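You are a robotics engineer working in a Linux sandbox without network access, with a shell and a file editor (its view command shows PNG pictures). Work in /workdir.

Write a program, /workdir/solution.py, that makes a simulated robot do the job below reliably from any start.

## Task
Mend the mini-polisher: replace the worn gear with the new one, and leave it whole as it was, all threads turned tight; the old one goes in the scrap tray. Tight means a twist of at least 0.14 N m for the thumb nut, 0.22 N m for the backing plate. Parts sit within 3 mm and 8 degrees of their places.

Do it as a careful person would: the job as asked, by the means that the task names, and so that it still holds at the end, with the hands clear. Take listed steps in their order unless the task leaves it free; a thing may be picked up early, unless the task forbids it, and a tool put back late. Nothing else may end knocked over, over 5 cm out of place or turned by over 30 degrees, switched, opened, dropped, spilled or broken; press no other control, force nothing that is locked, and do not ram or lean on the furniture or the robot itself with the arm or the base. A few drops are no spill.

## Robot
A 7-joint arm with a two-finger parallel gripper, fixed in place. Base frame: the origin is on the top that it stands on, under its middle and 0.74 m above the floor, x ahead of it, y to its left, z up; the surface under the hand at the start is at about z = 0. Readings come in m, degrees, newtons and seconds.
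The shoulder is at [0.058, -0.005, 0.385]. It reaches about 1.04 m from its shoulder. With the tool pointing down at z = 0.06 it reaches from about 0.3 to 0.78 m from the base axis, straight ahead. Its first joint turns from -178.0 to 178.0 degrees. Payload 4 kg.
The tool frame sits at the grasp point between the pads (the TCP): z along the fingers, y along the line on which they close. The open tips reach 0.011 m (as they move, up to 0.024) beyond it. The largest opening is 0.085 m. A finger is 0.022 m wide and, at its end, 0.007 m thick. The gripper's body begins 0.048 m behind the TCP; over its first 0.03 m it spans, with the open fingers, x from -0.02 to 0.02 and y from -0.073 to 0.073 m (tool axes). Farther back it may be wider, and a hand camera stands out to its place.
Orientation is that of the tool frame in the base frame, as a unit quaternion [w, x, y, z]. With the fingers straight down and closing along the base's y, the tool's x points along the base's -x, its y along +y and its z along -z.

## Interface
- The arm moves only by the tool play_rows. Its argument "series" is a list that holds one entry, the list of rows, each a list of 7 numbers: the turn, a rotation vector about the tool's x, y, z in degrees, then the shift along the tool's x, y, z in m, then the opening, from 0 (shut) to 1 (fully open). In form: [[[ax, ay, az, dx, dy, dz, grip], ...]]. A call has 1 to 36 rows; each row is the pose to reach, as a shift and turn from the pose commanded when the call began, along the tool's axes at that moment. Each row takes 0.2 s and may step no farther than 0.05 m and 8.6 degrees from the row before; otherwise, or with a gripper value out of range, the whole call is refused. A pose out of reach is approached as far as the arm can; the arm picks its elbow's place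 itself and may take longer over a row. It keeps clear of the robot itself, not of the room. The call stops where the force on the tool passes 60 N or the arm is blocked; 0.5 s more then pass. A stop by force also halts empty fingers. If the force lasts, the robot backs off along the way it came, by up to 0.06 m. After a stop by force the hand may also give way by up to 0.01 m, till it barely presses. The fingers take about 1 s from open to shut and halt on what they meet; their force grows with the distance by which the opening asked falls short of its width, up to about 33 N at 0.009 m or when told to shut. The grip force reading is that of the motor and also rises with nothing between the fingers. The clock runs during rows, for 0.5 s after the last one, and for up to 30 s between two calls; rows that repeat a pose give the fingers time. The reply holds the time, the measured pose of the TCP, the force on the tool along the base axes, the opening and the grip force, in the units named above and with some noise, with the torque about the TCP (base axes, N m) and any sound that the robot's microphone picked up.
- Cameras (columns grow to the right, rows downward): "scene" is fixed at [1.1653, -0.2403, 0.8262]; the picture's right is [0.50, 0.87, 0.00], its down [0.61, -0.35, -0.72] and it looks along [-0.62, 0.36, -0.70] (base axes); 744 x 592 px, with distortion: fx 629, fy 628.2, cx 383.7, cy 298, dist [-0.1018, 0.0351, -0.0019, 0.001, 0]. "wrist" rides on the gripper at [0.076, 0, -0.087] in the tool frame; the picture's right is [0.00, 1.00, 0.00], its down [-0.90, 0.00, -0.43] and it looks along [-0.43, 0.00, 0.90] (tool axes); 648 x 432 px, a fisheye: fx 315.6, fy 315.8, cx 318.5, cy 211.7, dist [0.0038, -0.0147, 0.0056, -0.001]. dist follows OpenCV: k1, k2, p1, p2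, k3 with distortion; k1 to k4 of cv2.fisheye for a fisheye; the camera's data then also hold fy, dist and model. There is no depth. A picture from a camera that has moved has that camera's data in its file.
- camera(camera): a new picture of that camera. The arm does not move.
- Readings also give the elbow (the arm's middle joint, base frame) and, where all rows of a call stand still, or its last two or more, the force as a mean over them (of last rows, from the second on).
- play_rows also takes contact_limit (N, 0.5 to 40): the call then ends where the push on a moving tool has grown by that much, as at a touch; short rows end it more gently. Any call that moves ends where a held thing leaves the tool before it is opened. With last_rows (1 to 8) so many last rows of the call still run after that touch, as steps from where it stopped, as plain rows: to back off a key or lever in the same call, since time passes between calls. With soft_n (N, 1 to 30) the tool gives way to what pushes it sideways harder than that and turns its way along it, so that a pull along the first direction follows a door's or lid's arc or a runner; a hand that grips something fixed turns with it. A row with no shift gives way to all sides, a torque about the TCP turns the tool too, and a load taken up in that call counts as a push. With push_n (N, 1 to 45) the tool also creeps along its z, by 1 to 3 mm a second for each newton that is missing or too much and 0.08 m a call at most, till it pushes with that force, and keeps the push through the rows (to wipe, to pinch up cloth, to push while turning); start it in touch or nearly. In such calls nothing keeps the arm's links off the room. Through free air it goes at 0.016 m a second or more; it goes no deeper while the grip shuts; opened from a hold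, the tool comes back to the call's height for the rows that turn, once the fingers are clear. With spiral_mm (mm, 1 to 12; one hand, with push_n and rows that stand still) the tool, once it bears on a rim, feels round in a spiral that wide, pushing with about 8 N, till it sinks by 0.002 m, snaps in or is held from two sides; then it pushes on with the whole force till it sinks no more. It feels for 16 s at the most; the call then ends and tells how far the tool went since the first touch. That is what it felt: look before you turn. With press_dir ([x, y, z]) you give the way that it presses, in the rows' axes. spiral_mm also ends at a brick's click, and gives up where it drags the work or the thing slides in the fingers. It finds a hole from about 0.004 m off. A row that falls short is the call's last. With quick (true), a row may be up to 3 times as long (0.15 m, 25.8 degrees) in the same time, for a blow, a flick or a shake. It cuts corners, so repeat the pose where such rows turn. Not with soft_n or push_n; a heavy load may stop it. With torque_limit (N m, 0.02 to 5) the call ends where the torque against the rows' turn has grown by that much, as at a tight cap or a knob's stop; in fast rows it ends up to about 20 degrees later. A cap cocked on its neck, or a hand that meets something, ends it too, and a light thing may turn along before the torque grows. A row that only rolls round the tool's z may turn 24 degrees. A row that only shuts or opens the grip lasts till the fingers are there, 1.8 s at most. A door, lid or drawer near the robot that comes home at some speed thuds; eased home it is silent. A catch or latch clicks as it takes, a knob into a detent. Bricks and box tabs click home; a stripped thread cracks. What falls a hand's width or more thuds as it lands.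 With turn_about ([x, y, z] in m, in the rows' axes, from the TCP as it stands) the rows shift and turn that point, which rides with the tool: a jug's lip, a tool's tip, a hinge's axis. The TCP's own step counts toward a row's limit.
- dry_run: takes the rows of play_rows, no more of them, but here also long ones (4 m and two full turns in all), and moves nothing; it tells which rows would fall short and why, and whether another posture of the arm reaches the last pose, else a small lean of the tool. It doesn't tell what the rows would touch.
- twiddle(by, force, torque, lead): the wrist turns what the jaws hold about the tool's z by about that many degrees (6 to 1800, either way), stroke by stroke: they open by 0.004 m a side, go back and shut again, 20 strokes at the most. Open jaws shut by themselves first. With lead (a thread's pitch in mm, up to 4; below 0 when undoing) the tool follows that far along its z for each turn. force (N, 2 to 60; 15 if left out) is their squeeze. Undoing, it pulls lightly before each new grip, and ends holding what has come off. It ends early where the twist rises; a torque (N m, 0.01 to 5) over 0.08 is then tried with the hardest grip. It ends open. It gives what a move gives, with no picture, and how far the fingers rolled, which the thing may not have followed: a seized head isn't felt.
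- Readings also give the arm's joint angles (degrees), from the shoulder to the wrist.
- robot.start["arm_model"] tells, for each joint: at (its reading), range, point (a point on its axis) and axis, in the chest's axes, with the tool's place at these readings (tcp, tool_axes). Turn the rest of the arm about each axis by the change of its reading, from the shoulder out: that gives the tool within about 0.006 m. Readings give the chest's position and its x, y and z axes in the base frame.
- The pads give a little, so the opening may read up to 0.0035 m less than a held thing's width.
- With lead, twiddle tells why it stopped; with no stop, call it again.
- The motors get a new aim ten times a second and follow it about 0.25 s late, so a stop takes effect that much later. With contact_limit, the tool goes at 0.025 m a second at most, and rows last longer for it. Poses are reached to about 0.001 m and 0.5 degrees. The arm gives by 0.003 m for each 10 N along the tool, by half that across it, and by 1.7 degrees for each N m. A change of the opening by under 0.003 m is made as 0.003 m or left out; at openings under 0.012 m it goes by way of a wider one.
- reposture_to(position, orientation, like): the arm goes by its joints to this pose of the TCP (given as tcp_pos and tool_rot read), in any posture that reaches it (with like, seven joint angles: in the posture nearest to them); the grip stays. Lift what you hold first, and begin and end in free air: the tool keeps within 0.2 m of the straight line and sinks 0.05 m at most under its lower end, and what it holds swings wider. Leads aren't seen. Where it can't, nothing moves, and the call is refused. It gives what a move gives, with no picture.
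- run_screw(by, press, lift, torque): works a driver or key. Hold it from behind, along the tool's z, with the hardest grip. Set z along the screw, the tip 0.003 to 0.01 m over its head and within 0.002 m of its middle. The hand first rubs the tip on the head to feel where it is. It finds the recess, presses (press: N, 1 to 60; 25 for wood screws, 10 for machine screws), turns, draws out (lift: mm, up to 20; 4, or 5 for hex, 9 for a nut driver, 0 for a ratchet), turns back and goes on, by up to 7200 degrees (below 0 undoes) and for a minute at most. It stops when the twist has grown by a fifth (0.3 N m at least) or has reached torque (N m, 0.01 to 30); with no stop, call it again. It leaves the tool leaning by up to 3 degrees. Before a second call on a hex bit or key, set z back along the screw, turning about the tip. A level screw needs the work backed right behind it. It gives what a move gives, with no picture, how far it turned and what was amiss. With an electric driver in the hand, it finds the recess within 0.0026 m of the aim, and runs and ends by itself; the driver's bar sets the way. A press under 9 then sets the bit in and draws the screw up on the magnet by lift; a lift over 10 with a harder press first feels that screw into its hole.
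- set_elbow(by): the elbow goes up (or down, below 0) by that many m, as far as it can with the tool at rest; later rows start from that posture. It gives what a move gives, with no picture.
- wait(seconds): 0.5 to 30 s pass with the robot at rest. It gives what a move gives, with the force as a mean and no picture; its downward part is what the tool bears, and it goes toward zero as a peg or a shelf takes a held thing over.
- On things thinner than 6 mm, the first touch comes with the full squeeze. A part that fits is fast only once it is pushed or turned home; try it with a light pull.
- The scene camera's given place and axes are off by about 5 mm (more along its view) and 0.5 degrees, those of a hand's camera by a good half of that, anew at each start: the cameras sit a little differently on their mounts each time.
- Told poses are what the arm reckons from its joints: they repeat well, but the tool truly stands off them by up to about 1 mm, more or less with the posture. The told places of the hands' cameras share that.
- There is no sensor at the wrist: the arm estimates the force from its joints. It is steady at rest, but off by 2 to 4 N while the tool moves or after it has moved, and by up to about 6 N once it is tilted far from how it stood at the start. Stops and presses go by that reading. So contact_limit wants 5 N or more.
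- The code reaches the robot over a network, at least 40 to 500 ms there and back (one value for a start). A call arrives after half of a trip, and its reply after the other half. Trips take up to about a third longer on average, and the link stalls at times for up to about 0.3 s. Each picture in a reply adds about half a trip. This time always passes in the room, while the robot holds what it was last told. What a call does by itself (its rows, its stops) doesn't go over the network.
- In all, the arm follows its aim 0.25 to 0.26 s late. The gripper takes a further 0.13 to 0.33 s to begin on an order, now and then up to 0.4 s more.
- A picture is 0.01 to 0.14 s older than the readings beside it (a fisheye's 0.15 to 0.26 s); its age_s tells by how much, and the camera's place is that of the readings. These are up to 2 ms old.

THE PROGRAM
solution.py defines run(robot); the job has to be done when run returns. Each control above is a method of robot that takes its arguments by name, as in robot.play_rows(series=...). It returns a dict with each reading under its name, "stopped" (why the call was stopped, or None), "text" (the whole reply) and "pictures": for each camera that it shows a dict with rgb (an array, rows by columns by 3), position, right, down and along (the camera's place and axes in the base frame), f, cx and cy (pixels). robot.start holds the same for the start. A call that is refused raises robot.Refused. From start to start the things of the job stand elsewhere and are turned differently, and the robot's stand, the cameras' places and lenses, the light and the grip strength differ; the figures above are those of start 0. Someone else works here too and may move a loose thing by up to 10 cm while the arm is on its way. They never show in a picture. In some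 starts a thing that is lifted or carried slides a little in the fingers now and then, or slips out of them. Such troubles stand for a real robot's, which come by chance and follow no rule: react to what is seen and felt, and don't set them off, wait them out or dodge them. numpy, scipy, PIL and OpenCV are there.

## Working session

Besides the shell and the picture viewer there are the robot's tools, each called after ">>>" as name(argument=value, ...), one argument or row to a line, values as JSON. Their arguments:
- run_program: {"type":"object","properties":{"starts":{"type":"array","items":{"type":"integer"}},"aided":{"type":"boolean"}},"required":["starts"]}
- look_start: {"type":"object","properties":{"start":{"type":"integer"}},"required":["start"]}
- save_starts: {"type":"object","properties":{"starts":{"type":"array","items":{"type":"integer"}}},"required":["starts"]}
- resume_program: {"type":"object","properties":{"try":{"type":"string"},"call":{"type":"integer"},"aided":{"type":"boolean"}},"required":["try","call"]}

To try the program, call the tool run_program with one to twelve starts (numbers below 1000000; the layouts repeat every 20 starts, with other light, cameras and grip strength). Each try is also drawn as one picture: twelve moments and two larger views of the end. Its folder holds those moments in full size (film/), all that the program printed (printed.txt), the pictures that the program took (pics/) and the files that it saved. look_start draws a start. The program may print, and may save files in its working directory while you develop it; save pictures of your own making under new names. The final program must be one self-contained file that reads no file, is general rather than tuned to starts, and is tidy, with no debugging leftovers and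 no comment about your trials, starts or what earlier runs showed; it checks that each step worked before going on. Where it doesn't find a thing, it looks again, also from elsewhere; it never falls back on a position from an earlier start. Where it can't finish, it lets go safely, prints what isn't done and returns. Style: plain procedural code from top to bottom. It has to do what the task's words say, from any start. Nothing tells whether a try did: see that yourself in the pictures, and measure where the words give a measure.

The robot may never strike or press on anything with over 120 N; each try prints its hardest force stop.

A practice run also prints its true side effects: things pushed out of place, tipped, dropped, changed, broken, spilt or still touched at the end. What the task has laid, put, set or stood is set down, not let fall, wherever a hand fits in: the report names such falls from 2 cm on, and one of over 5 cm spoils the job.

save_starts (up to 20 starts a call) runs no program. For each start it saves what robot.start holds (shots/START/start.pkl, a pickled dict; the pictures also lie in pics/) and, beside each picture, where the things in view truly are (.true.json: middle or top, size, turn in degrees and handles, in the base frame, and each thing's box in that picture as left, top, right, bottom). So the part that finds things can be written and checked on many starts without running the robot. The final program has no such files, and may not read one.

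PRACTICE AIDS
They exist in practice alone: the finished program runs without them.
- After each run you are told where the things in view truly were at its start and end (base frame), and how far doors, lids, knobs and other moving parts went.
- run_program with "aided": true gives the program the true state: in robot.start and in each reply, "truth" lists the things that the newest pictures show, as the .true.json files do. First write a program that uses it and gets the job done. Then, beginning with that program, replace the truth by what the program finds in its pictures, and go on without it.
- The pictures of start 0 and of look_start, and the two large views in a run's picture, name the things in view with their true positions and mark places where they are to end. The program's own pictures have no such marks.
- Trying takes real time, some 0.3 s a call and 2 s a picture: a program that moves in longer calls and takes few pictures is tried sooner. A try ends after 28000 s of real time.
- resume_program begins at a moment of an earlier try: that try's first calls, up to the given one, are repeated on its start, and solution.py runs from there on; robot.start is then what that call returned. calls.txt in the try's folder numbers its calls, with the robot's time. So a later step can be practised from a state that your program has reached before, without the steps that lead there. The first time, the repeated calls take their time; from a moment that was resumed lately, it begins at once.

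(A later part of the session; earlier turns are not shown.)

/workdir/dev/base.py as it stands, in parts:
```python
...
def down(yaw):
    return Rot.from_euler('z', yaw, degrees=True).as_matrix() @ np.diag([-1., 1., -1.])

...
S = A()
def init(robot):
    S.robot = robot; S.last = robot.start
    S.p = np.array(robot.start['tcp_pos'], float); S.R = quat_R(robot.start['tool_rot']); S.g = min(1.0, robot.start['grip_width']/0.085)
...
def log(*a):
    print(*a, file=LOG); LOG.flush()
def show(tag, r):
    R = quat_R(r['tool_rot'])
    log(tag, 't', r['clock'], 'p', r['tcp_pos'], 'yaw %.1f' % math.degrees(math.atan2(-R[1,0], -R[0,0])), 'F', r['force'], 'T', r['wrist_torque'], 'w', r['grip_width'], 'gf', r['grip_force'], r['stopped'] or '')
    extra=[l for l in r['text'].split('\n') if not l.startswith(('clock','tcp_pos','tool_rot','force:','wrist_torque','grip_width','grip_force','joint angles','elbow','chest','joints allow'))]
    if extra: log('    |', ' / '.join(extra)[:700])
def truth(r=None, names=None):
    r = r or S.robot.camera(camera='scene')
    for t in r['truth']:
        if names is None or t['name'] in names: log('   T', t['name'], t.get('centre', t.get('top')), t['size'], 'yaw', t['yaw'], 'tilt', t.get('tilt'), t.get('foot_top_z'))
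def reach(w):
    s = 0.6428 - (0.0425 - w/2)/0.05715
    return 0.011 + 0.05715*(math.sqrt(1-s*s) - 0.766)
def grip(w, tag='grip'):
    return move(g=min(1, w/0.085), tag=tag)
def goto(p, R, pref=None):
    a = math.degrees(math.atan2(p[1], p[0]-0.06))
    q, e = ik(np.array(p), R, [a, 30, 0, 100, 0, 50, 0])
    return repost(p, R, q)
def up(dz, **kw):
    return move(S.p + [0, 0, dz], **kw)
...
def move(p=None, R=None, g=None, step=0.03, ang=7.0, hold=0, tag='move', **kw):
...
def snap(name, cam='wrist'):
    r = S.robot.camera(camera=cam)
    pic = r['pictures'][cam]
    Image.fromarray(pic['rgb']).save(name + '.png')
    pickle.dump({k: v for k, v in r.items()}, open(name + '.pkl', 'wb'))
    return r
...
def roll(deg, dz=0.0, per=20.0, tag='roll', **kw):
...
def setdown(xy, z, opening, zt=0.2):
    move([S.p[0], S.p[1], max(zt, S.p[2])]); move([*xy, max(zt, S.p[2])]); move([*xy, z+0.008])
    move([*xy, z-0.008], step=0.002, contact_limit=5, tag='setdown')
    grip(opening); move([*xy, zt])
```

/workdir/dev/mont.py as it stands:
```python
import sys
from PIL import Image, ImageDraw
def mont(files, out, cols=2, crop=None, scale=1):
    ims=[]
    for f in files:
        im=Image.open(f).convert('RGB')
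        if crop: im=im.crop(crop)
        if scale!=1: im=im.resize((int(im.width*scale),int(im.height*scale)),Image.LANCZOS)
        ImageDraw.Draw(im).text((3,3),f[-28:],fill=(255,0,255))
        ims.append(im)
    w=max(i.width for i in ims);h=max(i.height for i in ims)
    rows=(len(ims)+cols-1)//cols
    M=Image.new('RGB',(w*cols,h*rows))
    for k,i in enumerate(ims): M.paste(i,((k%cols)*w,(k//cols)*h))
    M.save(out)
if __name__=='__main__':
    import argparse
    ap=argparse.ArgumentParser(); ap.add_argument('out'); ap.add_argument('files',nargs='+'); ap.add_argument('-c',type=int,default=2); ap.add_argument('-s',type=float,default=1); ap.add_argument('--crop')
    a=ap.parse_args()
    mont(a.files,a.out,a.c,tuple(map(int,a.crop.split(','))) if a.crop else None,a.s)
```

```bash
cd /workdir; cat $(ls -d runs/*/ | tail -1)log.txt | grep -v -E "^move|^roll|^   *J|mean force|^grip|stopped in row.*\$" | cut -c1-170;  tail -1 $(ls -d runs/*/ | tail -1)calls.txt
```

```text
pull t 398.0 p [0.4893, 0.0947, 0.1268] yaw -29.2 F [0.8, 4.0, -5.6] T [0.18, 0.1, 0.03] w 0.022 gf 33.5 
pull t 414.2 p [0.489, 0.0948, 0.1283] yaw -29.2 F [0.2, 4.4, -6.2] T [-0.17, 0.04, 0.01] w 0.0216 gf 32.8 
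pull t 430.1 p [0.4894, 0.0943, 0.1317] yaw -29.7 F [-1.1, 0.1, -0.4] T [0.14, -0.11, -0.13] w 0.0216 gf 32.4 
pull t 431.6 p [0.4894, 0.0939, 0.1355] yaw -29.7 F [0.9, -0.4, -1.8] T [0.13, 0.07, -0.12] w 0.0216 gf 32.9 
   T thumb nut [0.49, 0.094, 0.109] [0.022, 0.022, 0.026] yaw -127.0 tilt 0 [0.096, 0.122]
   T thumb nut [0.49, 0.186, 0.096] [0.022, 0.022, 0.026] yaw 0.0 tilt 0 [0.083, 0.109]
   T thumb nut [0.36, -0.02, 0.013] [0.022, 0.022, 0.026] yaw 83.0 tilt 0 [0.0, 0.026]
   T thumb nut [0.49, 0.186, 0.096] [0.022, 0.022, 0.026] yaw 0.0 tilt 0 [0.083, 0.109]
    | out of reach, approached as far as the arm can: row 12 (row 12: joint 7 at its end (1 is at the shoulder); short by 0.0 m and 10.0 degrees)
pull t 465.3 p [0.4894, 0.185, 0.1236] yaw -99.7 F [-3.8, 0.4, -3.3] T [-0.06, 0.07, -0.11] w 0.022 gf 32.6 
pull t 466.9 p [0.4894, 0.185, 0.1236] yaw -99.8 F [-1.8, -1.7, -16.7] T [-0.06, 0.05, -0.07] w 0.022 gf 33.0 
   T thumb nut [0.36, -0.02, 0.013] [0.022, 0.022, 0.026] yaw 83.0 tilt 0 [0.0, 0.026]
   T thumb nut [0.49, 0.186, 0.097] [0.022, 0.022, 0.026] yaw -131.0 tilt 0 [0.084, 0.11]
setdown t 481.7 p [0.3595, -0.0799, 0.0264] yaw 110.2 F [0.5, 0.3, 0.9] T [-0.07, 0.13, -0.1] w 0.0 gf 26.4 
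   T thumb nut [0.36, -0.02, 0.013] [0.022, 0.022, 0.026] yaw 83.0 tilt 0 [0.0, 0.026]
   T thumb nut [0.49, 0.186, 0.097] [0.022, 0.022, 0.026] yaw -131.0 tilt 0 [0.084, 0.11]
pull t 498.7 p [0.4897, 0.1405, 0.1135] yaw 20.0 F [-0.1, 0.3, -5.6] T [-0.11, -0.11, -0.06] w 0.0413 gf 32.2 
pull t 500.4 p [0.4901, 0.1408, 0.1146] yaw 20.0 F [1.5, 2.0, -11.1] T [-0.08, -0.28, -0.18] w 0.0413 gf 32.2 
pull t 501.9 p [0.4901, 0.1409, 0.115] yaw 19.9 F [2.8, 2.5, -16.3] T [-0.04, -0.26, -0.27] w 0.0413 gf 31.9 
pull t 503.5 p [0.4899, 0.141, 0.1152] yaw 19.7 F [4.7, 2.9, -22.2] T [0.06, -0.24, -0.36] w 0.0413 gf 31.9 
   T gear cover [0.49, 0.14, 0.087] [0.058, 0.113, 0.024] yaw 0.0 tilt 0 [0.075, 0.099]
setdown t 514.5 p [0.4701, -0.0998, 0.0288] yaw 20.0 F [0.3, 0.3, 0.9] T [0.01, 0.01, 0.01] w 0.0 gf 26.4 
   T new gear [0.313, 0.261, 0.011] [0.051, 0.051, 0.022] yaw 82.0 tilt 0 [0.0, 0.022]
   T gear cover [0.49, 0.14, 0.087] [0.058, 0.113, 0.024] yaw 0.0 tilt 0 [0.075, 0.099]
   T grease seal [0.411, -0.02, 0.004] [0.027, 0.027, 0.008] yaw 0.0 tilt 0 [0.0, 0.008]
   T dust collar [0.471, -0.021, 0.006] [0.032, 0.032, 0.012] yaw 0.0 tilt 0 [0.0, 0.012]
   T foam pad [0.62, -0.02, 0.011] [0.056, 0.056, 0.022] yaw 0.0 tilt 0 [0.0, 0.022]
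   T thumb nut [0.36, -0.02, 0.013] [0.022, 0.022, 0.026] yaw 83.0 tilt 0 [0.0, 0.026]
   T thumb nut [0.49, 0.186, 0.097] [0.022, 0.022, 0.026] yaw -129.0 tilt 0 [0.084, 0.11]
   T backing plate [0.539, -0.02, 0.012] [0.05, 0.05, 0.023] yaw 1.0 tilt 0 [0.0, 0.023]
   T scrap tray [0.855, 0.21, 0.004] [0.124, 0.104] yaw 0.0 tilt None None
   T leaflet [0.586, 0.409, 0.133] [0.42, 0.193, 0.265] yaw 2.0 tilt 0 [0.0, 0.265]
   T scrap tray [0.855, 0.21, 0.015] [0.13, 0.11, 0.03] yaw 0.0 tilt 0 [0.0, 0.03]
193 524.4 s camera
```

```bash
cd /workdir; cat > dev/e1.py <<'EOF'
def undo():
    for k in range(10):
        grip(0)
        roll(-300, dz=-0.001*300/360)
        r = up(0.004, hold=2, tag='pull')
        if r['mean force'][2] > -3.5:
            return
        up(-0.004)
        grip(0.032)
        roll(300)
def run(robot):
    init(robot)
    c = np.array([0.49, 0.14])
    n = np.array([0.49, 0.186])
    goto([*n, 0.2], down(200)); grip(0.032)
    log(S.last.keys())
    log(robot.dry_run(series=[[[0,0,20,0.01,0,0,0.4],[0,0,40,0.02,0,0,0.4]]])['text'])
    try:
        show('rolltest', robot.play_rows(series=[[[0,0,20,0.01,0,0,0.4],[0,0,0,0.0,0,0,0.4]]]))
    except robot.Refused as e: log('refused', e)
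    # how small corrections are followed
    for tgt in ([0.49, 0.186, 0.19], [0.52, 0.15, 0.19], [0.49, 0.186, 0.17]):
        move(tgt)
        for k in range(4):
            err = np.array(tgt) - S.last['tcp_pos']
            log('   err', (err*1000).round(1))
            move(S.p + err)
    move([*n, 0.17])
    roll(150)
    move([*n, 0.099+0.024])
    undo()
    up(0.004, hold=2, tag='pull'); truth(snap('nutC'), ['thumb nut'])
    up(0.03); roll(150)
    setdown([0.36, -0.08], 0.034, 0.034, 0.18)
    move([*c, 0.18], down(180), g=0.052/0.085); truth(snap('cover0'), ['thumb nut'])
    roll(90); snap('cover1')
    move([*c, 0.0895+reach(0.04)]); snap('cover2')
    grip(0)
    for i in range(4): up(0.003, hold=2, tag='pull')
    up(0.06); truth(snap('cover3'), ['gear cover', 'bearing'])
    setdown([0.47, -0.10], 0.036, 0.055, 0.2)
    roll(-90)
    move([*c, 0.16], g=0.042/0.085); truth(snap('bear0'))
EOF
cat dev/base.py dev/e1.py > solution.py
```

```text
(no output)
```

>>> resume_program(
  try="007_start0",
  call=193,
  aided=true,
)

```text
start 0: the program ran to its end; ended at 726 s after 93 calls; force stops 0; side effects: none; picture: runs/008_start0/film.png
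truly, at the start (base frame, m): new gear middle [0.313, 0.261, 0.011], turned 82.0 degrees; gear cover middle [0.49, 0.14, 0.087], turned 0.0 degrees; grease seal middle [0.49, 0.14, 0.103], turned 0.0 degrees; dust collar middle [0.49, 0.14, 0.113], turned 0.0 degrees; foam pad middle [0.49, 0.14, 0.154], turned 0.0 degrees; thumb nut middle [0.49, 0.094, 0.096], turned 0.0 degrees; thumb nut middle [0.49, 0.186, 0.096], turned 0.0 degrees; backing plate middle [0.49, 0.14, 0.13], turned 0.0 degrees; scrap tray top [0.855, 0.21, 0.004], turned 0.0 degrees; leaflet middle [0.586, 0.409, 0.133], turned 2.0 degrees
truly, at the end (base frame, m): new gear middle [0.313, 0.261, 0.011], turned 82.0 degrees; ball bearing middle [0.49, 0.14, 0.09], turned 0.0 degrees; gear cover middle [0.47, -0.1, 0.012], turned 0.0 degrees; grease seal middle [0.411, -0.02, 0.004], turned 0.0 degrees; dust collar middle [0.471, -0.021, 0.006], turned 0.0 degrees; foam pad middle [0.62, -0.02, 0.011], turned 0.0 degrees; thumb nut middle [0.36, -0.02, 0.013], turned 83.0 degrees; thumb nut middle [0.362, -0.081, 0.013], turned 26.0 degrees; backing plate middle [0.539, -0.02, 0.012], turned 1.0 degrees; worn gear middle [0.49, 0.14, 0.074], turned 0.0 degrees; scrap tray top [0.855, 0.21, 0.004], turned 0.0 degrees; leaflet middle [0.586, 0.409, 0.133], turned 2.0 degrees; scrap tray middle [0.855, 0.21, 0.015], turned 0.0 degrees
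```

```bash
cd /workdir; cat $(ls -d runs/*/ | tail -1)log.txt | grep -v -E "^move|^roll |^   *J|mean force|^grip|stopped in row.*\$" | cut -c1-270;  tail -1 $(ls -d runs/*/ | tail -1)calls.txt
```

```text
repost t 532.5 p [0.4902, 0.1865, 0.2002] yaw -160.2 F [0.4, 0.1, -1.1] T [0.07, 0.18, -0.1] w 0.0423 gf 0.1 
every row is in reach
refused row 1 steps farther than a row can; nothing moved
   err [-0.1  0.3  0.7]
   err [-0.4  0.4 -0.6]
   err [ 0.7 -0.2 -0.3]
   err [-0.1  0.5  0.9]
   err [-0.3  0.7  0.6]
   err [-0.2 -0.6 -1. ]
   err [0.6 0.3 0.5]
   err [ 0.1 -0.3  0.3]
   err [0.4 0.4 0. ]
   err [ 0.  -0.5  0.2]
   err [-0.6  1.1  0.6]
   err [ 0.1 -0.8 -0.8]
pull t 567.4 p [0.4886, 0.1867, 0.1238] yaw -9.4 F [-1.5, 4.1, -8.0] T [0.14, 0.3, -0.05] w 0.022 gf 33.3 
pull t 584.1 p [0.489, 0.1867, 0.1244] yaw -9.5 F [-0.1, 3.9, -8.9] T [0.14, 0.05, -0.05] w 0.022 gf 32.8 
pull t 599.8 p [0.489, 0.1866, 0.1252] yaw -9.6 F [0.5, 4.6, -8.7] T [0.16, 0.14, -0.11] w 0.022 gf 32.8 
pull t 615.5 p [0.4887, 0.1867, 0.126] yaw -9.4 F [-1.2, 4.1, -9.1] T [0.13, 0.22, 0.03] w 0.022 gf 33.1 
pull t 632.1 p [0.4888, 0.1867, 0.127] yaw -9.6 F [0.0, 4.6, -8.5] T [0.0, 0.07, -0.11] w 0.022 gf 32.5 
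pull t 648.1 p [0.4889, 0.1866, 0.1278] yaw -9.6 F [0.4, 5.2, -9.7] T [0.06, 0.1, -0.07] w 0.022 gf 32.7 
pull t 664.8 p [0.4895, 0.1861, 0.1312] yaw -9.8 F [-1.8, 1.8, -2.9] T [0.2, 0.07, -0.09] w 0.0216 gf 32.9 
pull t 666.3 p [0.4898, 0.1851, 0.1367] yaw -9.9 F [0.7, -0.3, -1.6] T [0.13, 0.17, -0.08] w 0.0216 gf 32.7 
   T thumb nut [0.36, -0.02, 0.013] [0.022, 0.022, 0.026] yaw 83.0 tilt 0 [0.0, 0.026]
   T thumb nut [0.491, 0.185, 0.11] [0.022, 0.022, 0.026] yaw 176.0 tilt 0 [0.097, 0.124]
   T thumb nut [0.36, -0.02, 0.013] [0.022, 0.022, 0.026] yaw 83.0 tilt 0 [0.0, 0.026]
   T thumb nut [0.362, -0.081, 0.013] [0.022, 0.022, 0.026] yaw 26.0 tilt 0 [0.0, 0.026]
pull t 699.1 p [0.4894, 0.1406, 0.1153] yaw 90.3 F [0.9, 0.4, -2.5] T [-0.04, 0.19, 0.05] w 0.042 gf 32.1 
pull t 701.0 p [0.4897, 0.1408, 0.1185] yaw 90.3 F [0.2, -0.3, -2.1] T [0.17, 0.08, -0.1] w 0.042 gf 32.3 
pull t 702.5 p [0.4893, 0.1408, 0.1213] yaw 90.3 F [0.2, -1.2, -1.6] T [0.35, 0.12, -0.18] w 0.042 gf 32.0 
pull t 704.1 p [0.4893, 0.1407, 0.124] yaw 90.3 F [-0.3, -0.1, -2.7] T [0.14, 0.1, -0.03] w 0.042 gf 33.1 
   T gear cover [0.489, 0.14, 0.158] [0.058, 0.113, 0.024] yaw 0.0 tilt 0 [0.146, 0.17]
   T new gear [0.313, 0.261, 0.011] [0.051, 0.051, 0.022] yaw 82.0 tilt 0 [0.0, 0.022]
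   T ball bearing [0.49, 0.14, 0.09] [0.03, 0.03, 0.009] yaw 0.0 tilt 0 [0.085, 0.094]
   T gear cover [0.47, -0.1, 0.012] [0.058, 0.113, 0.024] yaw 0.0 tilt 0 [0.0, 0.024]
   T grease seal [0.411, -0.02, 0.004] [0.027, 0.027, 0.008] yaw 0.0 tilt 0 [0.0, 0.008]
   T dust collar [0.471, -0.021, 0.006] [0.032, 0.032, 0.012] yaw 0.0 tilt 0 [0.0, 0.012]
   T foam pad [0.62, -0.02, 0.011] [0.056, 0.056, 0.022] yaw 0.0 tilt 0 [0.0, 0.022]
   T thumb nut [0.36, -0.02, 0.013] [0.022, 0.022, 0.026] yaw 83.0 tilt 0 [0.0, 0.026]
   T thumb nut [0.362, -0.081, 0.013] [0.022, 0.022, 0.026] yaw 26.0 tilt 0 [0.0, 0.026]
   T backing plate [0.539, -0.02, 0.012] [0.05, 0.05, 0.023] yaw 1.0 tilt 0 [0.0, 0.023]
   T worn gear [0.49, 0.14, 0.074] [0.051, 0.051, 0.022] yaw 0.0 tilt 0 [0.063, 0.085]
   T scrap tray [0.855, 0.21, 0.004] [0.124, 0.104] yaw 0.0 tilt None None
   T leaflet [0.586, 0.409, 0.133] [0.42, 0.193, 0.265] yaw 2.0 tilt 0 [0.0, 0.265]
   T scrap tray [0.855, 0.21, 0.015] [0.13, 0.11, 0.03] yaw 0.0 tilt 0 [0.0, 0.03]
285 725.7 s camera
```

```bash
cd /workdir; cat > dev/e1.py <<'EOF'
def run(robot):
    init(robot)
    c = np.array([0.49, 0.14])
    move([*c, 0.086+reach(0.03)], down(180)); snap('bear1')
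    grip(0)
    for i in range(4): up(0.004, hold=2, tag='pull')
    up(0.05); truth(snap('bear2'), ['ball bearing'])
    setdown([0.56, -0.10], 0.025, 0.042, 0.18)
    move([*c, 0.16], g=0.034/0.085); truth(snap('gear0'), ['ball bearing'])
    move([*c, 0.0755+reach(0.02)]); snap('gear1')
    grip(0)
    for i in range(4): up(0.004, hold=2, tag='pull')
    up(0.06); truth(snap('gear2'), ['worn gear'])
    setdown([0.63, -0.10], 0.036, 0.034, 0.18)
    move([0.47, -0.06, 0.2], g=1.0); truth(snap('park')); snap('parkscene', 'scene')
    move([*c, 0.16]); snap('empty0')
    move([0.45, 0.14, 0.145]); snap('empty1')
    R = Rot.from_euler('x', 50, degrees=True).as_matrix() @ down(90)
    move([0.49, 0.0, 0.25], R)
    move([0.49, 0.08, 0.16], R); snap('side0')
    move([0.49, 0.0, 0.25], R)
    move([0.49, 0.1, 0.2], down(180))
EOF
cat dev/base.py dev/e1.py > solution.py
```

```text
(no output)
```

>>> resume_program(
  try="008_start0",
  call=285,
  aided=true,
)

```text
start 0: the program ran to its end; ended at 804 s after 44 calls; force stops 9, the hardest at 90 N; side effects: mini cover is still touched; picture: runs/009_start0/film.png
truly, at the start (base frame, m): new gear middle [0.313, 0.261, 0.011], turned 82.0 degrees; gear cover middle [0.49, 0.14, 0.087], turned 0.0 degrees; grease seal middle [0.49, 0.14, 0.103], turned 0.0 degrees; dust collar middle [0.49, 0.14, 0.113], turned 0.0 degrees; foam pad middle [0.49, 0.14, 0.154], turned 0.0 degrees; thumb nut middle [0.49, 0.094, 0.096], turned 0.0 degrees; thumb nut middle [0.49, 0.186, 0.096], turned 0.0 degrees; backing plate middle [0.49, 0.14, 0.13], turned 0.0 degrees; scrap tray top [0.855, 0.21, 0.004], turned 0.0 degrees; leaflet middle [0.586, 0.409, 0.133], turned 2.0 degrees
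truly, at the end (base frame, m): new gear middle [0.313, 0.261, 0.011], turned 82.0 degrees; gear cover middle [0.49, 0.141, 0.087], turned 0.0 degrees; grease seal middle [0.411, -0.02, 0.004], turned 0.0 degrees; dust collar middle [0.471, -0.021, 0.006], turned 0.0 degrees; foam pad middle [0.62, -0.02, 0.011], turned 0.0 degrees; thumb nut middle [0.36, -0.02, 0.013], turned 83.0 degrees; thumb nut middle [0.49, 0.186, 0.097], turned -129.0 degrees; backing plate middle [0.539, -0.02, 0.012], turned 1.0 degrees; scrap tray top [0.855, 0.21, 0.004], turned 0.0 degrees; leaflet middle [0.586, 0.409, 0.133], turned 2.0 degrees; scrap tray middle [0.855, 0.21, 0.015], turned 0.0 degrees
```

```bash
cd /workdir; D=$(ls -d runs/*/ | tail -1); cat ${D}log.txt | grep -v -E "^move|^roll |^   *J|mean force|stopped in row.*\$" | cut -c1-270;  tail -1 ${D}calls.txt; cd $D;  python3 ../../dev/mont.py ../../pics/a.png ../008_start0/nutC.png ../008_start0/cover0.png ../008_start0/cover1.png ../008_start0/cover3.png ../008_start0/bear0.png bear2.png gear0.png gear1.png gear2.png empty0.png empty1.png side0.png -c 4 --crop 170,100,470,370 -s 1.6
```

```text
    | out of reach, approached as far as the arm can: row 17 (row 17: joint 5, 7 at its end (1 is at the shoulder); short by 0.003 m and 7.0 degrees) / stops so far: 3, the hardest at 70 N
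grip t 738.0 p [0.4858, 0.1191, 0.1199] yaw -153.3 F [-20.8, -28.2, 20.6] T [0.65, 0.07, 0.34] w 0.0192 gf 23.8 
pull t 739.6 p [0.4859, 0.1204, 0.1204] yaw -153.2 F [-18.8, -24.9, 11.2] T [-0.22, -0.07, 0.24] w 0.01 gf 28.3 
pull t 741.2 p [0.4862, 0.1206, 0.1223] yaw -152.9 F [-14.5, -23.1, -7.2] T [-0.99, 1.04, 0.13] w 0.0044 gf 26.1 
pull t 742.8 p [0.487, 0.1211, 0.1231] yaw -153.3 F [-13.0, -23.4, -0.6] T [0.03, 0.06, 0.1] w 0.0 gf 23.9 
pull t 744.4 p [0.487, 0.1211, 0.1231] yaw -153.5 F [-10.6, -22.4, -8.8] T [-0.01, 0.09, 0.02] w 0.0 gf 24.0 
    | stops so far: 3, the hardest at 70 N
    | stops so far: 3, the hardest at 70 N
    | stops so far: 3, the hardest at 70 N
    | stops so far: 3, the hardest at 70 N
setdown t 755.1 p [0.6792, -0.0444, 0.0396] yaw -152.8 F [1.4, -0.8, 0.0] T [0.1, 0.36, -0.09] w 0.0 gf 24.0 
    | stops so far: 3, the hardest at 70 N
grip t 757.0 p [0.6791, -0.0444, 0.0398] yaw -152.8 F [1.2, -0.6, -0.1] T [0.07, 0.33, -0.1] w 0.042 gf 0.0 
    | stops so far: 3, the hardest at 70 N
    | stops so far: 3, the hardest at 70 N
    | stops so far: 3, the hardest at 70 N
grip t 767.1 p [0.4964, 0.1436, 0.1238] yaw -152.4 F [-15.2, 7.3, 39.9] T [0.53, 0.82, -0.2] w 0.0176 gf 10.6 
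pull t 768.7 p [0.4959, 0.1441, 0.1244] yaw -152.4 F [-13.1, 7.4, 33.0] T [0.23, 1.02, -0.17] w 0.01 gf 32.6 
pull t 770.3 p [0.4959, 0.1441, 0.1244] yaw -152.3 F [-9.3, 7.9, 23.4] T [0.25, 0.64, 0.02] w 0.01 gf 32.6 
pull t 771.8 p [0.4959, 0.144, 0.1243] yaw -152.3 F [-6.6, 10.0, 14.3] T [0.58, 0.51, 0.0] w 0.01 gf 32.9 
pull t 773.4 p [0.4958, 0.144, 0.1244] yaw -152.4 F [-4.3, 11.1, 6.1] T [0.46, 0.36, 0.01] w 0.01 gf 32.9 
grip t 783.6 p [0.4931, 0.1413, 0.1316] yaw -148.8 F [0.1, -0.1, -1.3] T [0.09, 0.04, -0.06] w 0.0344 gf 0.0 
    | stops so far: 8, the hardest at 90 N
   T new gear [0.313, 0.261, 0.011] [0.051, 0.051, 0.022] yaw 82.0 tilt 0 [0.0, 0.022]
   T gear cover [0.49, 0.141, 0.087] [0.058, 0.113, 0.024] yaw 0.0 tilt 0 [0.075, 0.099]
   T grease seal [0.411, -0.02, 0.004] [0.027, 0.027, 0.008] yaw 0.0 tilt 0 [0.0, 0.008]
   T dust collar [0.471, -0.021, 0.006] [0.032, 0.032, 0.012] yaw 0.0 tilt 0 [0.0, 0.012]
   T foam pad [0.62, -0.02, 0.011] [0.056, 0.056, 0.022] yaw 0.0 tilt 0 [0.0, 0.022]
   T thumb nut [0.36, -0.02, 0.013] [0.022, 0.022, 0.026] yaw 83.0 tilt 0 [0.0, 0.026]
   T thumb nut [0.49, 0.186, 0.097] [0.022, 0.022, 0.026] yaw -129.0 tilt 0 [0.084, 0.11]
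   T backing plate [0.539, -0.02, 0.012] [0.05, 0.05, 0.023] yaw 1.0 tilt 0 [0.0, 0.023]
   T scrap tray [0.855, 0.21, 0.004] [0.124, 0.104] yaw 0.0 tilt None None
    | stops so far: 8, the hardest at 90 N
    | stops so far: 8, the hardest at 90 N
    | out of reach, approached as far as the arm can: row 3 (row 3: joint 5, 7 at its end (1 is at the shoulder); short by 0.006 m and 5.0 degrees) / stops so far: 8, the hardest at 90 N
    | out of reach, approached as far as the arm can: row 1 (row 1: joint 5, 7 at its end (1 is at the shoulder); short by 0.012 m and 7.0 degrees) / stops so far: 9, the hardest at 90 N
329 803.4 s play_rows
```

View /workdir/pics/a.png

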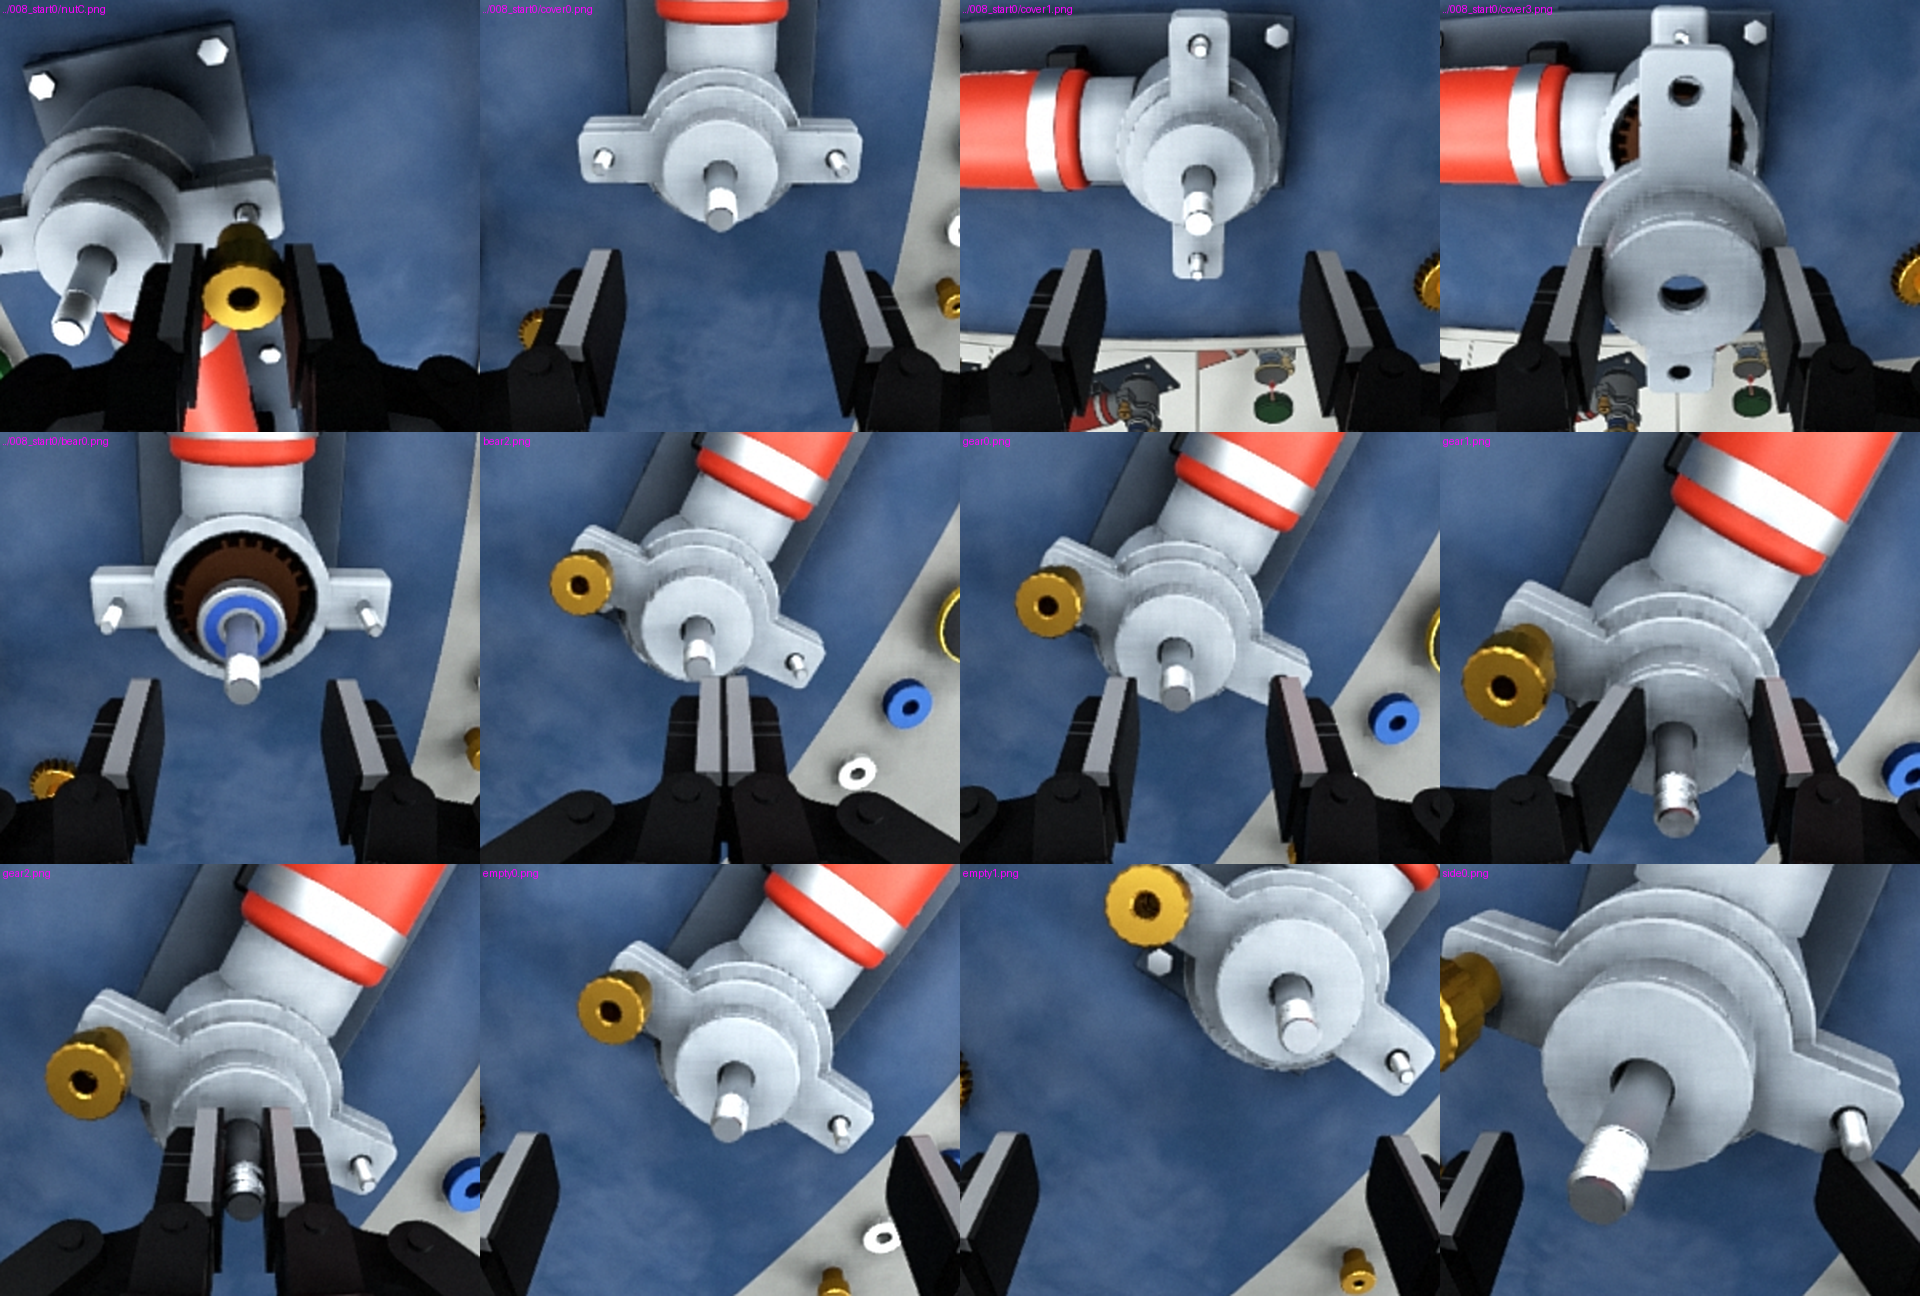

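```bash
cd /workdir; sed -n '190,202p' runs/008_start0/calls.txt; echo; sed -n '190,202p;283,288p' runs/009_start0/calls.txt; head -5 runs/009_start0/log.txt | cut -c1-250; ls runs/009_start0/film; cat runs/009_start0/printed.txt | head
```

```text
190 519.0 s play_rows
191 521.2 s play_rows
192 524.0 s play_rows
193 524.4 s camera
194 532.5 s reposture_to
195 534.1 s play_rows
196 534.6 s dry_run
197 536.3 s play_rows
198 537.5 s play_rows
199 538.8 s play_rows
200 540.0 s play_rows
201 541.3 s play_rows
202 542.6 s play_rows

190 519.0 s play_rows
191 521.2 s play_rows
192 524.0 s play_rows
193 524.4 s camera
194 528.9 s reposture_to
195 530.5 s play_rows
196 531.0 s dry_run
197 532.7 s play_rows
198 534.0 s play_rows
199 535.3 s play_rows
200 536.5 s play_rows
201 537.7 s play_rows
202 539.6 s play_rows
283 722.7 s play_rows
284 725.6 s play_rows
285 726.0 s camera
286 731.3 s play_rows
287 731.7 s camera
288 738.0 s play_rows
move t 731.3 p [0.49, 0.1099, 0.1181] yaw -153.8 F [-14.4, -43.4, 14.2] T [1.18, 0.02, 0.39] w 0.0404 gf 0.1 
    | out of reach, approached as far as the arm can: row 17 (row 17: joint 5, 7 at its end (1 is at the shoulder); short by 0.003 m and 7.0 degrees) / stops so far: 3, the hardest at 70 N
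grip t 738.0 p [0.4858, 0.1191, 0.1199] yaw -153.3 F [-20.8, -28.2, 20.6] T [0.65, 0.07, 0.34] w 0.0192 gf 23.8 
    | mean force: [-20.13, -29.4, 20.09] / stops so far: 3, the hardest at 70 N
pull t 739.6 p [0.4859, 0.1204, 0.1204] yaw -153.2 F [-18.8, -24.9, 11.2] T [-0.22, -0.07, 0.24] w 0.01 gf 28.3 
00_524s.png
01_552s.png
02_582s.png
03_582s.png
04_614s.png
05_648s.png
06_683s.png
07_720s.png
08_759s.png
09_759s.png
10_789s.png
11_804s.png
```

```bash
cd /workdir; cat > dev/v0.py <<'EOF'
import numpy as np, cv2, pickle, math
from scipy.spatial.transform import Rotation as Rot
from scipy.optimize import least_squares
np.set_printoptions(precision=4,suppress=True,linewidth=150)
def load(f):
    r=pickle.load(open(f,'rb')); p=r['pictures']['wrist'] if 'wrist' in r['pictures'] else r['pictures']['scene']; return p,r
def pose(p,cal):
    C=np.column_stack([p['right'],p['down'],p['along']]); 
    return np.array(p['position'])+C@cal[:3], C@Rot.from_rotvec(cal[3:6]).as_matrix()
def proj(p,cal,X):
    o,C=pose(p,cal); Y=(np.asarray(X)-o)@C
    r=np.hypot(Y[...,0],Y[...,1]); th=np.arctan2(r,Y[...,2]); k=p['dist']; t2=th*th
    s=th*(1+t2*(k[0]+t2*(k[1]+t2*(k[2]+t2*k[3]))))/np.maximum(r,1e-9)
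    return np.stack([p['f']*s*Y[...,0]+p['cx'],p['fy']*s*Y[...,1]+p['cy']],-1)
def circ(c,r,n=60):
    a=np.linspace(0,2*np.pi,n,endpoint=False); return np.array(c)+r*np.stack([np.cos(a),np.sin(a),0*a],-1)
def edges(p,uv,nrm,w):
    t=np.arange(-w-1,w+1.01,0.25); P=uv[:,None]+nrm[:,None]*t[None,:,None]
    I=cv2.remap(cv2.GaussianBlur(p['rgb'].astype(np.float32),(0,0),0.6),P[...,0].astype(np.float32),P[...,1].astype(np.float32),cv2.INTER_CUBIC)
    g=np.linalg.norm(I[:,8:]-I[:,:-8],axis=2); i=g.argmax(1); return t[4:-4][i],g.max(1)
def normals(uv):
    d=np.roll(uv,-1,0)-np.roll(uv,1,0); n=np.stack([d[:,1],-d[:,0]],-1); return n/np.linalg.norm(n,axis=1,keepdims=True)
def overlay(p,cal,curves,box,s=5):
    x0,y0,x1,y1=box
    im=cv2.resize(p['rgb'][y0:y1,x0:x1],None,fx=s,fy=s,interpolation=cv2.INTER_CUBIC)
    for X in curves:
        for u in proj(p,cal,X):
            cv2.circle(im,(int(round((u[0]-x0+.5)*s-.5)),int(round((u[1]-y0+.5)*s-.5))),1,(255,0,255),-1)
    return im
EOF
cat > dev/t.py <<'EOF'
import sys; sys.path.insert(0,'dev')
from v0 import *
fs=['002_start0/top1','002_start0/top2','002_start0/top3','004_start0/pad0','004_start0/pad1','004_start0/plate0','004_start0/plate2','005_start0/plate_up','006_start0/collar0','006_start0/seal1','006_start0/nut0','006_start0/nut1','003_start0/side0']
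P=[load(f'runs/{f}.pkl')[0] for f in fs]
cal=np.zeros(6); obs=[]
for p,f in zip(P,fs):
    for y in (0.094,0.186):
        c=np.array([0.49,y,0.109]); u=proj(p,cal,c); rr=np.linalg.norm(proj(p,cal,c+[0,0.0035,0])-u)
        x0,y0=int(u[0])-14,int(u[1])-14
        if x0<0 or y0<0: continue
        g=p['rgb'][y0:y0+29,x0:x0+29,0].astype(float)
        if g.shape!=(29,29): continue
        gs=cv2.GaussianBlur(g,(0,0),rr*0.6)-cv2.GaussianBlur(g,(0,0),rr*1.2); j,i=np.unravel_index(gs.argmin(),gs.shape)
        print(f,y,u.round(1),(np.array([x0+i,y0+j])-u).round(1),round(rr,1),round(gs.min()))
EOF
python3 dev/t.py
```

```text
002_start0/top1 0.094 [258.3 174.2] [3.7 2.8] 4.5 -103
002_start0/top1 0.186 [377.9 174.4] [4.1 3.6] 4.4 -99
002_start0/top2 0.094 [240.9 205.8] [3.1 3.2] 5.7 -100
002_start0/top2 0.186 [395.3 205.9] [4.7 5.1] 5.6 -95
002_start0/top3 0.094 [257.3 297.9] [1.7 3.1] 4.6 -75
002_start0/top3 0.186 [379.9 297.9] [3.1 4.1] 4.5 -77
004_start0/pad0 0.094 [389.4 192.5] [1.6 5.5] 5.2 -62
004_start0/pad0 0.186 [248.4 191.9] [1.6 5.1] 5.2 -58
004_start0/pad1 0.094 [406.2 223.5] [0.8 5.5] 6.3 -52
004_start0/pad1 0.186 [232.  222.8] [-0.   4.2] 6.3 -52
004_start0/plate0 0.094 [388.3 192.1] [0.7 4.9] 5.2 -58
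004_start0/plate0 0.186 [247.5 192.3] [0.5 3.7] 5.2 -65
004_start0/plate2 0.094 [225.6 233. ] [3.4 4. ] 6.6 -87
004_start0/plate2 0.186 [407.5 231.5] [4.5 5.5] 6.5 -79
005_start0/plate_up 0.094 [263.4 144.5] [4.6 4.5] 6.0 -87
005_start0/plate_up 0.186 [360.6 248.2] [  8.4 -14.2] 4.5 -31
006_start0/collar0 0.094 [399.6 211.7] [1.4 5.3] 5.9 -57
006_start0/collar0 0.186 [237.7 211.8] [1.3 5.2] 5.9 -56
006_start0/seal1 0.094 [429.2 270.3] [0.8 7.7] 7.8 -37
006_start0/seal1 0.186 [208.2 270.3] [1.8 6.7] 7.7 -40
006_start0/nut0 0.094 [320.7 221. ] [1.3 5. ] 6.7 -58
006_start0/nut0 0.186 [159.9 220. ] [0.1 4. ] 5.1 -63
006_start0/nut1 0.094 [318.  278.8] [ 2.  13.2] 8.3 -93
006_start0/nut1 0.186 [469.7 341.8] [  5.3 -12.8] 4.2 -2
003_start0/side0 0.094 [316.9 128.6] [1.1 5.4] 3.3 -51
003_start0/side0 0.186 [318.  187.6] [4.  9.4] 1.4 -13
```

```bash
cd /workdir; cat > dev/t.py <<'EOF'
import sys; sys.path.insert(0,'dev')
from v0 import *
from PIL import Image
L=lambda f: load(f'runs/{f}.pkl')[0]
views=[('002_start0/top1',(0,1)),('002_start0/top2',(0,1)),('002_start0/top3',(0,1)),('004_start0/pad0',(0,1)),('004_start0/pad1',(0,1)),('004_start0/plate0',(0,1)),('004_start0/plate2',(0,1)),('005_start0/plate_up',(0,)),('006_start0/collar0',(0,1)),('006_start0/seal1',(0,1)),('006_start0/nut0',(0,1)),('003_start0/side0',(0,))]
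P=[L(f) for f,_ in views]
x=np.r_[0,-0.002,0,0,0,0, 0.49,0.14,0,0.0035,0.109]
x[0]=-0.001
def curves(x,k):
    d=np.array([-math.sin(x[8]),math.cos(x[8]),0])*0.046*(2*k-1)
    return circ(np.array([x[6],x[7],x[10]])+d,x[9],24)
for w in (3,2,2,1.5):
    obs=[]
    for p,(f,ks) in zip(P,views):
        for k in ks:
            uv=proj(p,x[:6],curves(x,k)); n=normals(uv); t,g=edges(p,uv,n,w); obs.append((p,k,uv+n*t[:,None],n,f))
    res=lambda x: np.concatenate([((proj(p,x[:6],curves(x,k))-e)*n).sum(1) for p,k,e,n,f in obs])
    s=least_squares(res,x,loss='soft_l1',f_scale=0.3,x_scale=0.001); x=s.x
    print(x*1000,np.sqrt(np.mean(s.fun**2)))
for (p,k,e,n,f),r in zip(obs,s.fun.reshape(-1,24)): print(f,k,(2*(r[:,None]*n).mean(0)).round(2),r.mean().round(2))
np.save('dev/cal0.npy',x)
cal=x[:6]; c=lambda z,dy=0: [x[6],x[7]+dy,z]
ims=[]
ims.append(overlay(L('008_start0/cover0'),cal,[circ(c(0.099),0.021),circ(c(0.099),0.006),circ(c(0.131),0.004,30),circ(c(0.083),0.029),circ(c(0.083,0.046),0.004,30),circ(c(0.095,-0.046),0.002,20)],(220,130,420,270)))
ims.append(overlay(L('008_start0/cover1'),cal,[circ(c(0.099),0.021),circ(c(0.099),0.006),circ(c(0.131),0.004,30),circ(c(0.083),0.029),circ(c(0.083,0.046),0.004,30),circ(c(0.095,-0.046),0.002,20)],(220,140,420,280)))
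ims.append(overlay(L('008_start0/bear0'),cal,[circ(c(0.094),0.015),circ(c(0.075),0.0285),circ(c(0.131),0.004,30),circ(c(0.075),0.033),circ(c(0.075,0.046),0.003,30),circ(c(0.095,-0.046),0.002,20)],(220,140,420,280)))
ims.append(overlay(L('003_start0/side0'),cal,[circ(c(0.165),0.026),circ(c(0.143),0.027),circ(c(0.133),0.025),circ(c(0.119),0.011),circ(c(0.107),0.016),circ(c(0.097,-0.046),0.011),circ(c(0.083,-0.046),0.0075)],(220,115,420,255)))
Image.fromarray(np.vstack([np.hstack(ims[:2]),np.hstack(ims[2:])])).save('pics/a.png')
EOF
python3 dev/t.py
```

```text
[ -1.4543  -2.9859   1.7339   1.0361  -0.4848  -7.0592 489.7039 140.9188   2.8495   3.2794 108.1666] 0.5977504683903979
[ -1.6428  -3.0279   1.1938  -0.7735   0.3091  -8.028  489.7656 140.9378   3.4455   3.4292 108.8708] 0.4440164312196411
[ -1.5443  -3.0271   1.1978  -0.8757  -0.2459  -7.9045 489.7636 140.9303   3.2217   3.4324 108.8887] 0.4488634583009312
[ -1.633   -3.0451   1.2387  -0.8509   0.2439  -8.261  489.7663 140.9371   3.8062   3.4302 108.8576] 0.4495536627200619
002_start0/top1 0 [-0.08  0.15] 0.21
002_start0/top1 1 [-0.26  0.02] 0.13
002_start0/top2 0 [0.3  0.28] 0.33
002_start0/top2 1 [-0.01 -0.13] 0.33
002_start0/top3 0 [0.22 0.38] -0.12
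002_start0/top3 1 [-0.21 -0.17] -0.09
004_start0/pad0 0 [-0.22 -0.51] 0.03
004_start0/pad0 1 [-0.23 -0.44] -0.15
004_start0/pad1 0 [0.17 0.43] -0.03
004_start0/pad1 1 [0.38 0.34] -0.16
004_start0/plate0 0 [0.62 0.18] -0.27
004_start0/plate0 1 [0.1  0.07] -0.12
004_start0/plate2 0 [0.08 0.09] 0.36
004_start0/plate2 1 [-0.21 -0.39] 0.43
005_start0/plate_up 0 [-0.2  -0.09] 0.41
006_start0/collar0 0 [ 0.2  -0.01] -0.14
006_start0/collar0 1 [-0.16 -0.23] -0.23
006_start0/seal1 0 [-0.4   0.04] -0.25
006_start0/seal1 1 [-0.36 -0.11] -0.25
006_start0/nut0 0 [-0.1   0.16] -0.15
006_start0/nut0 1 [-0.04 -0.12] -0.25
003_start0/side0 0 [0.66 0.41] -0.37
```

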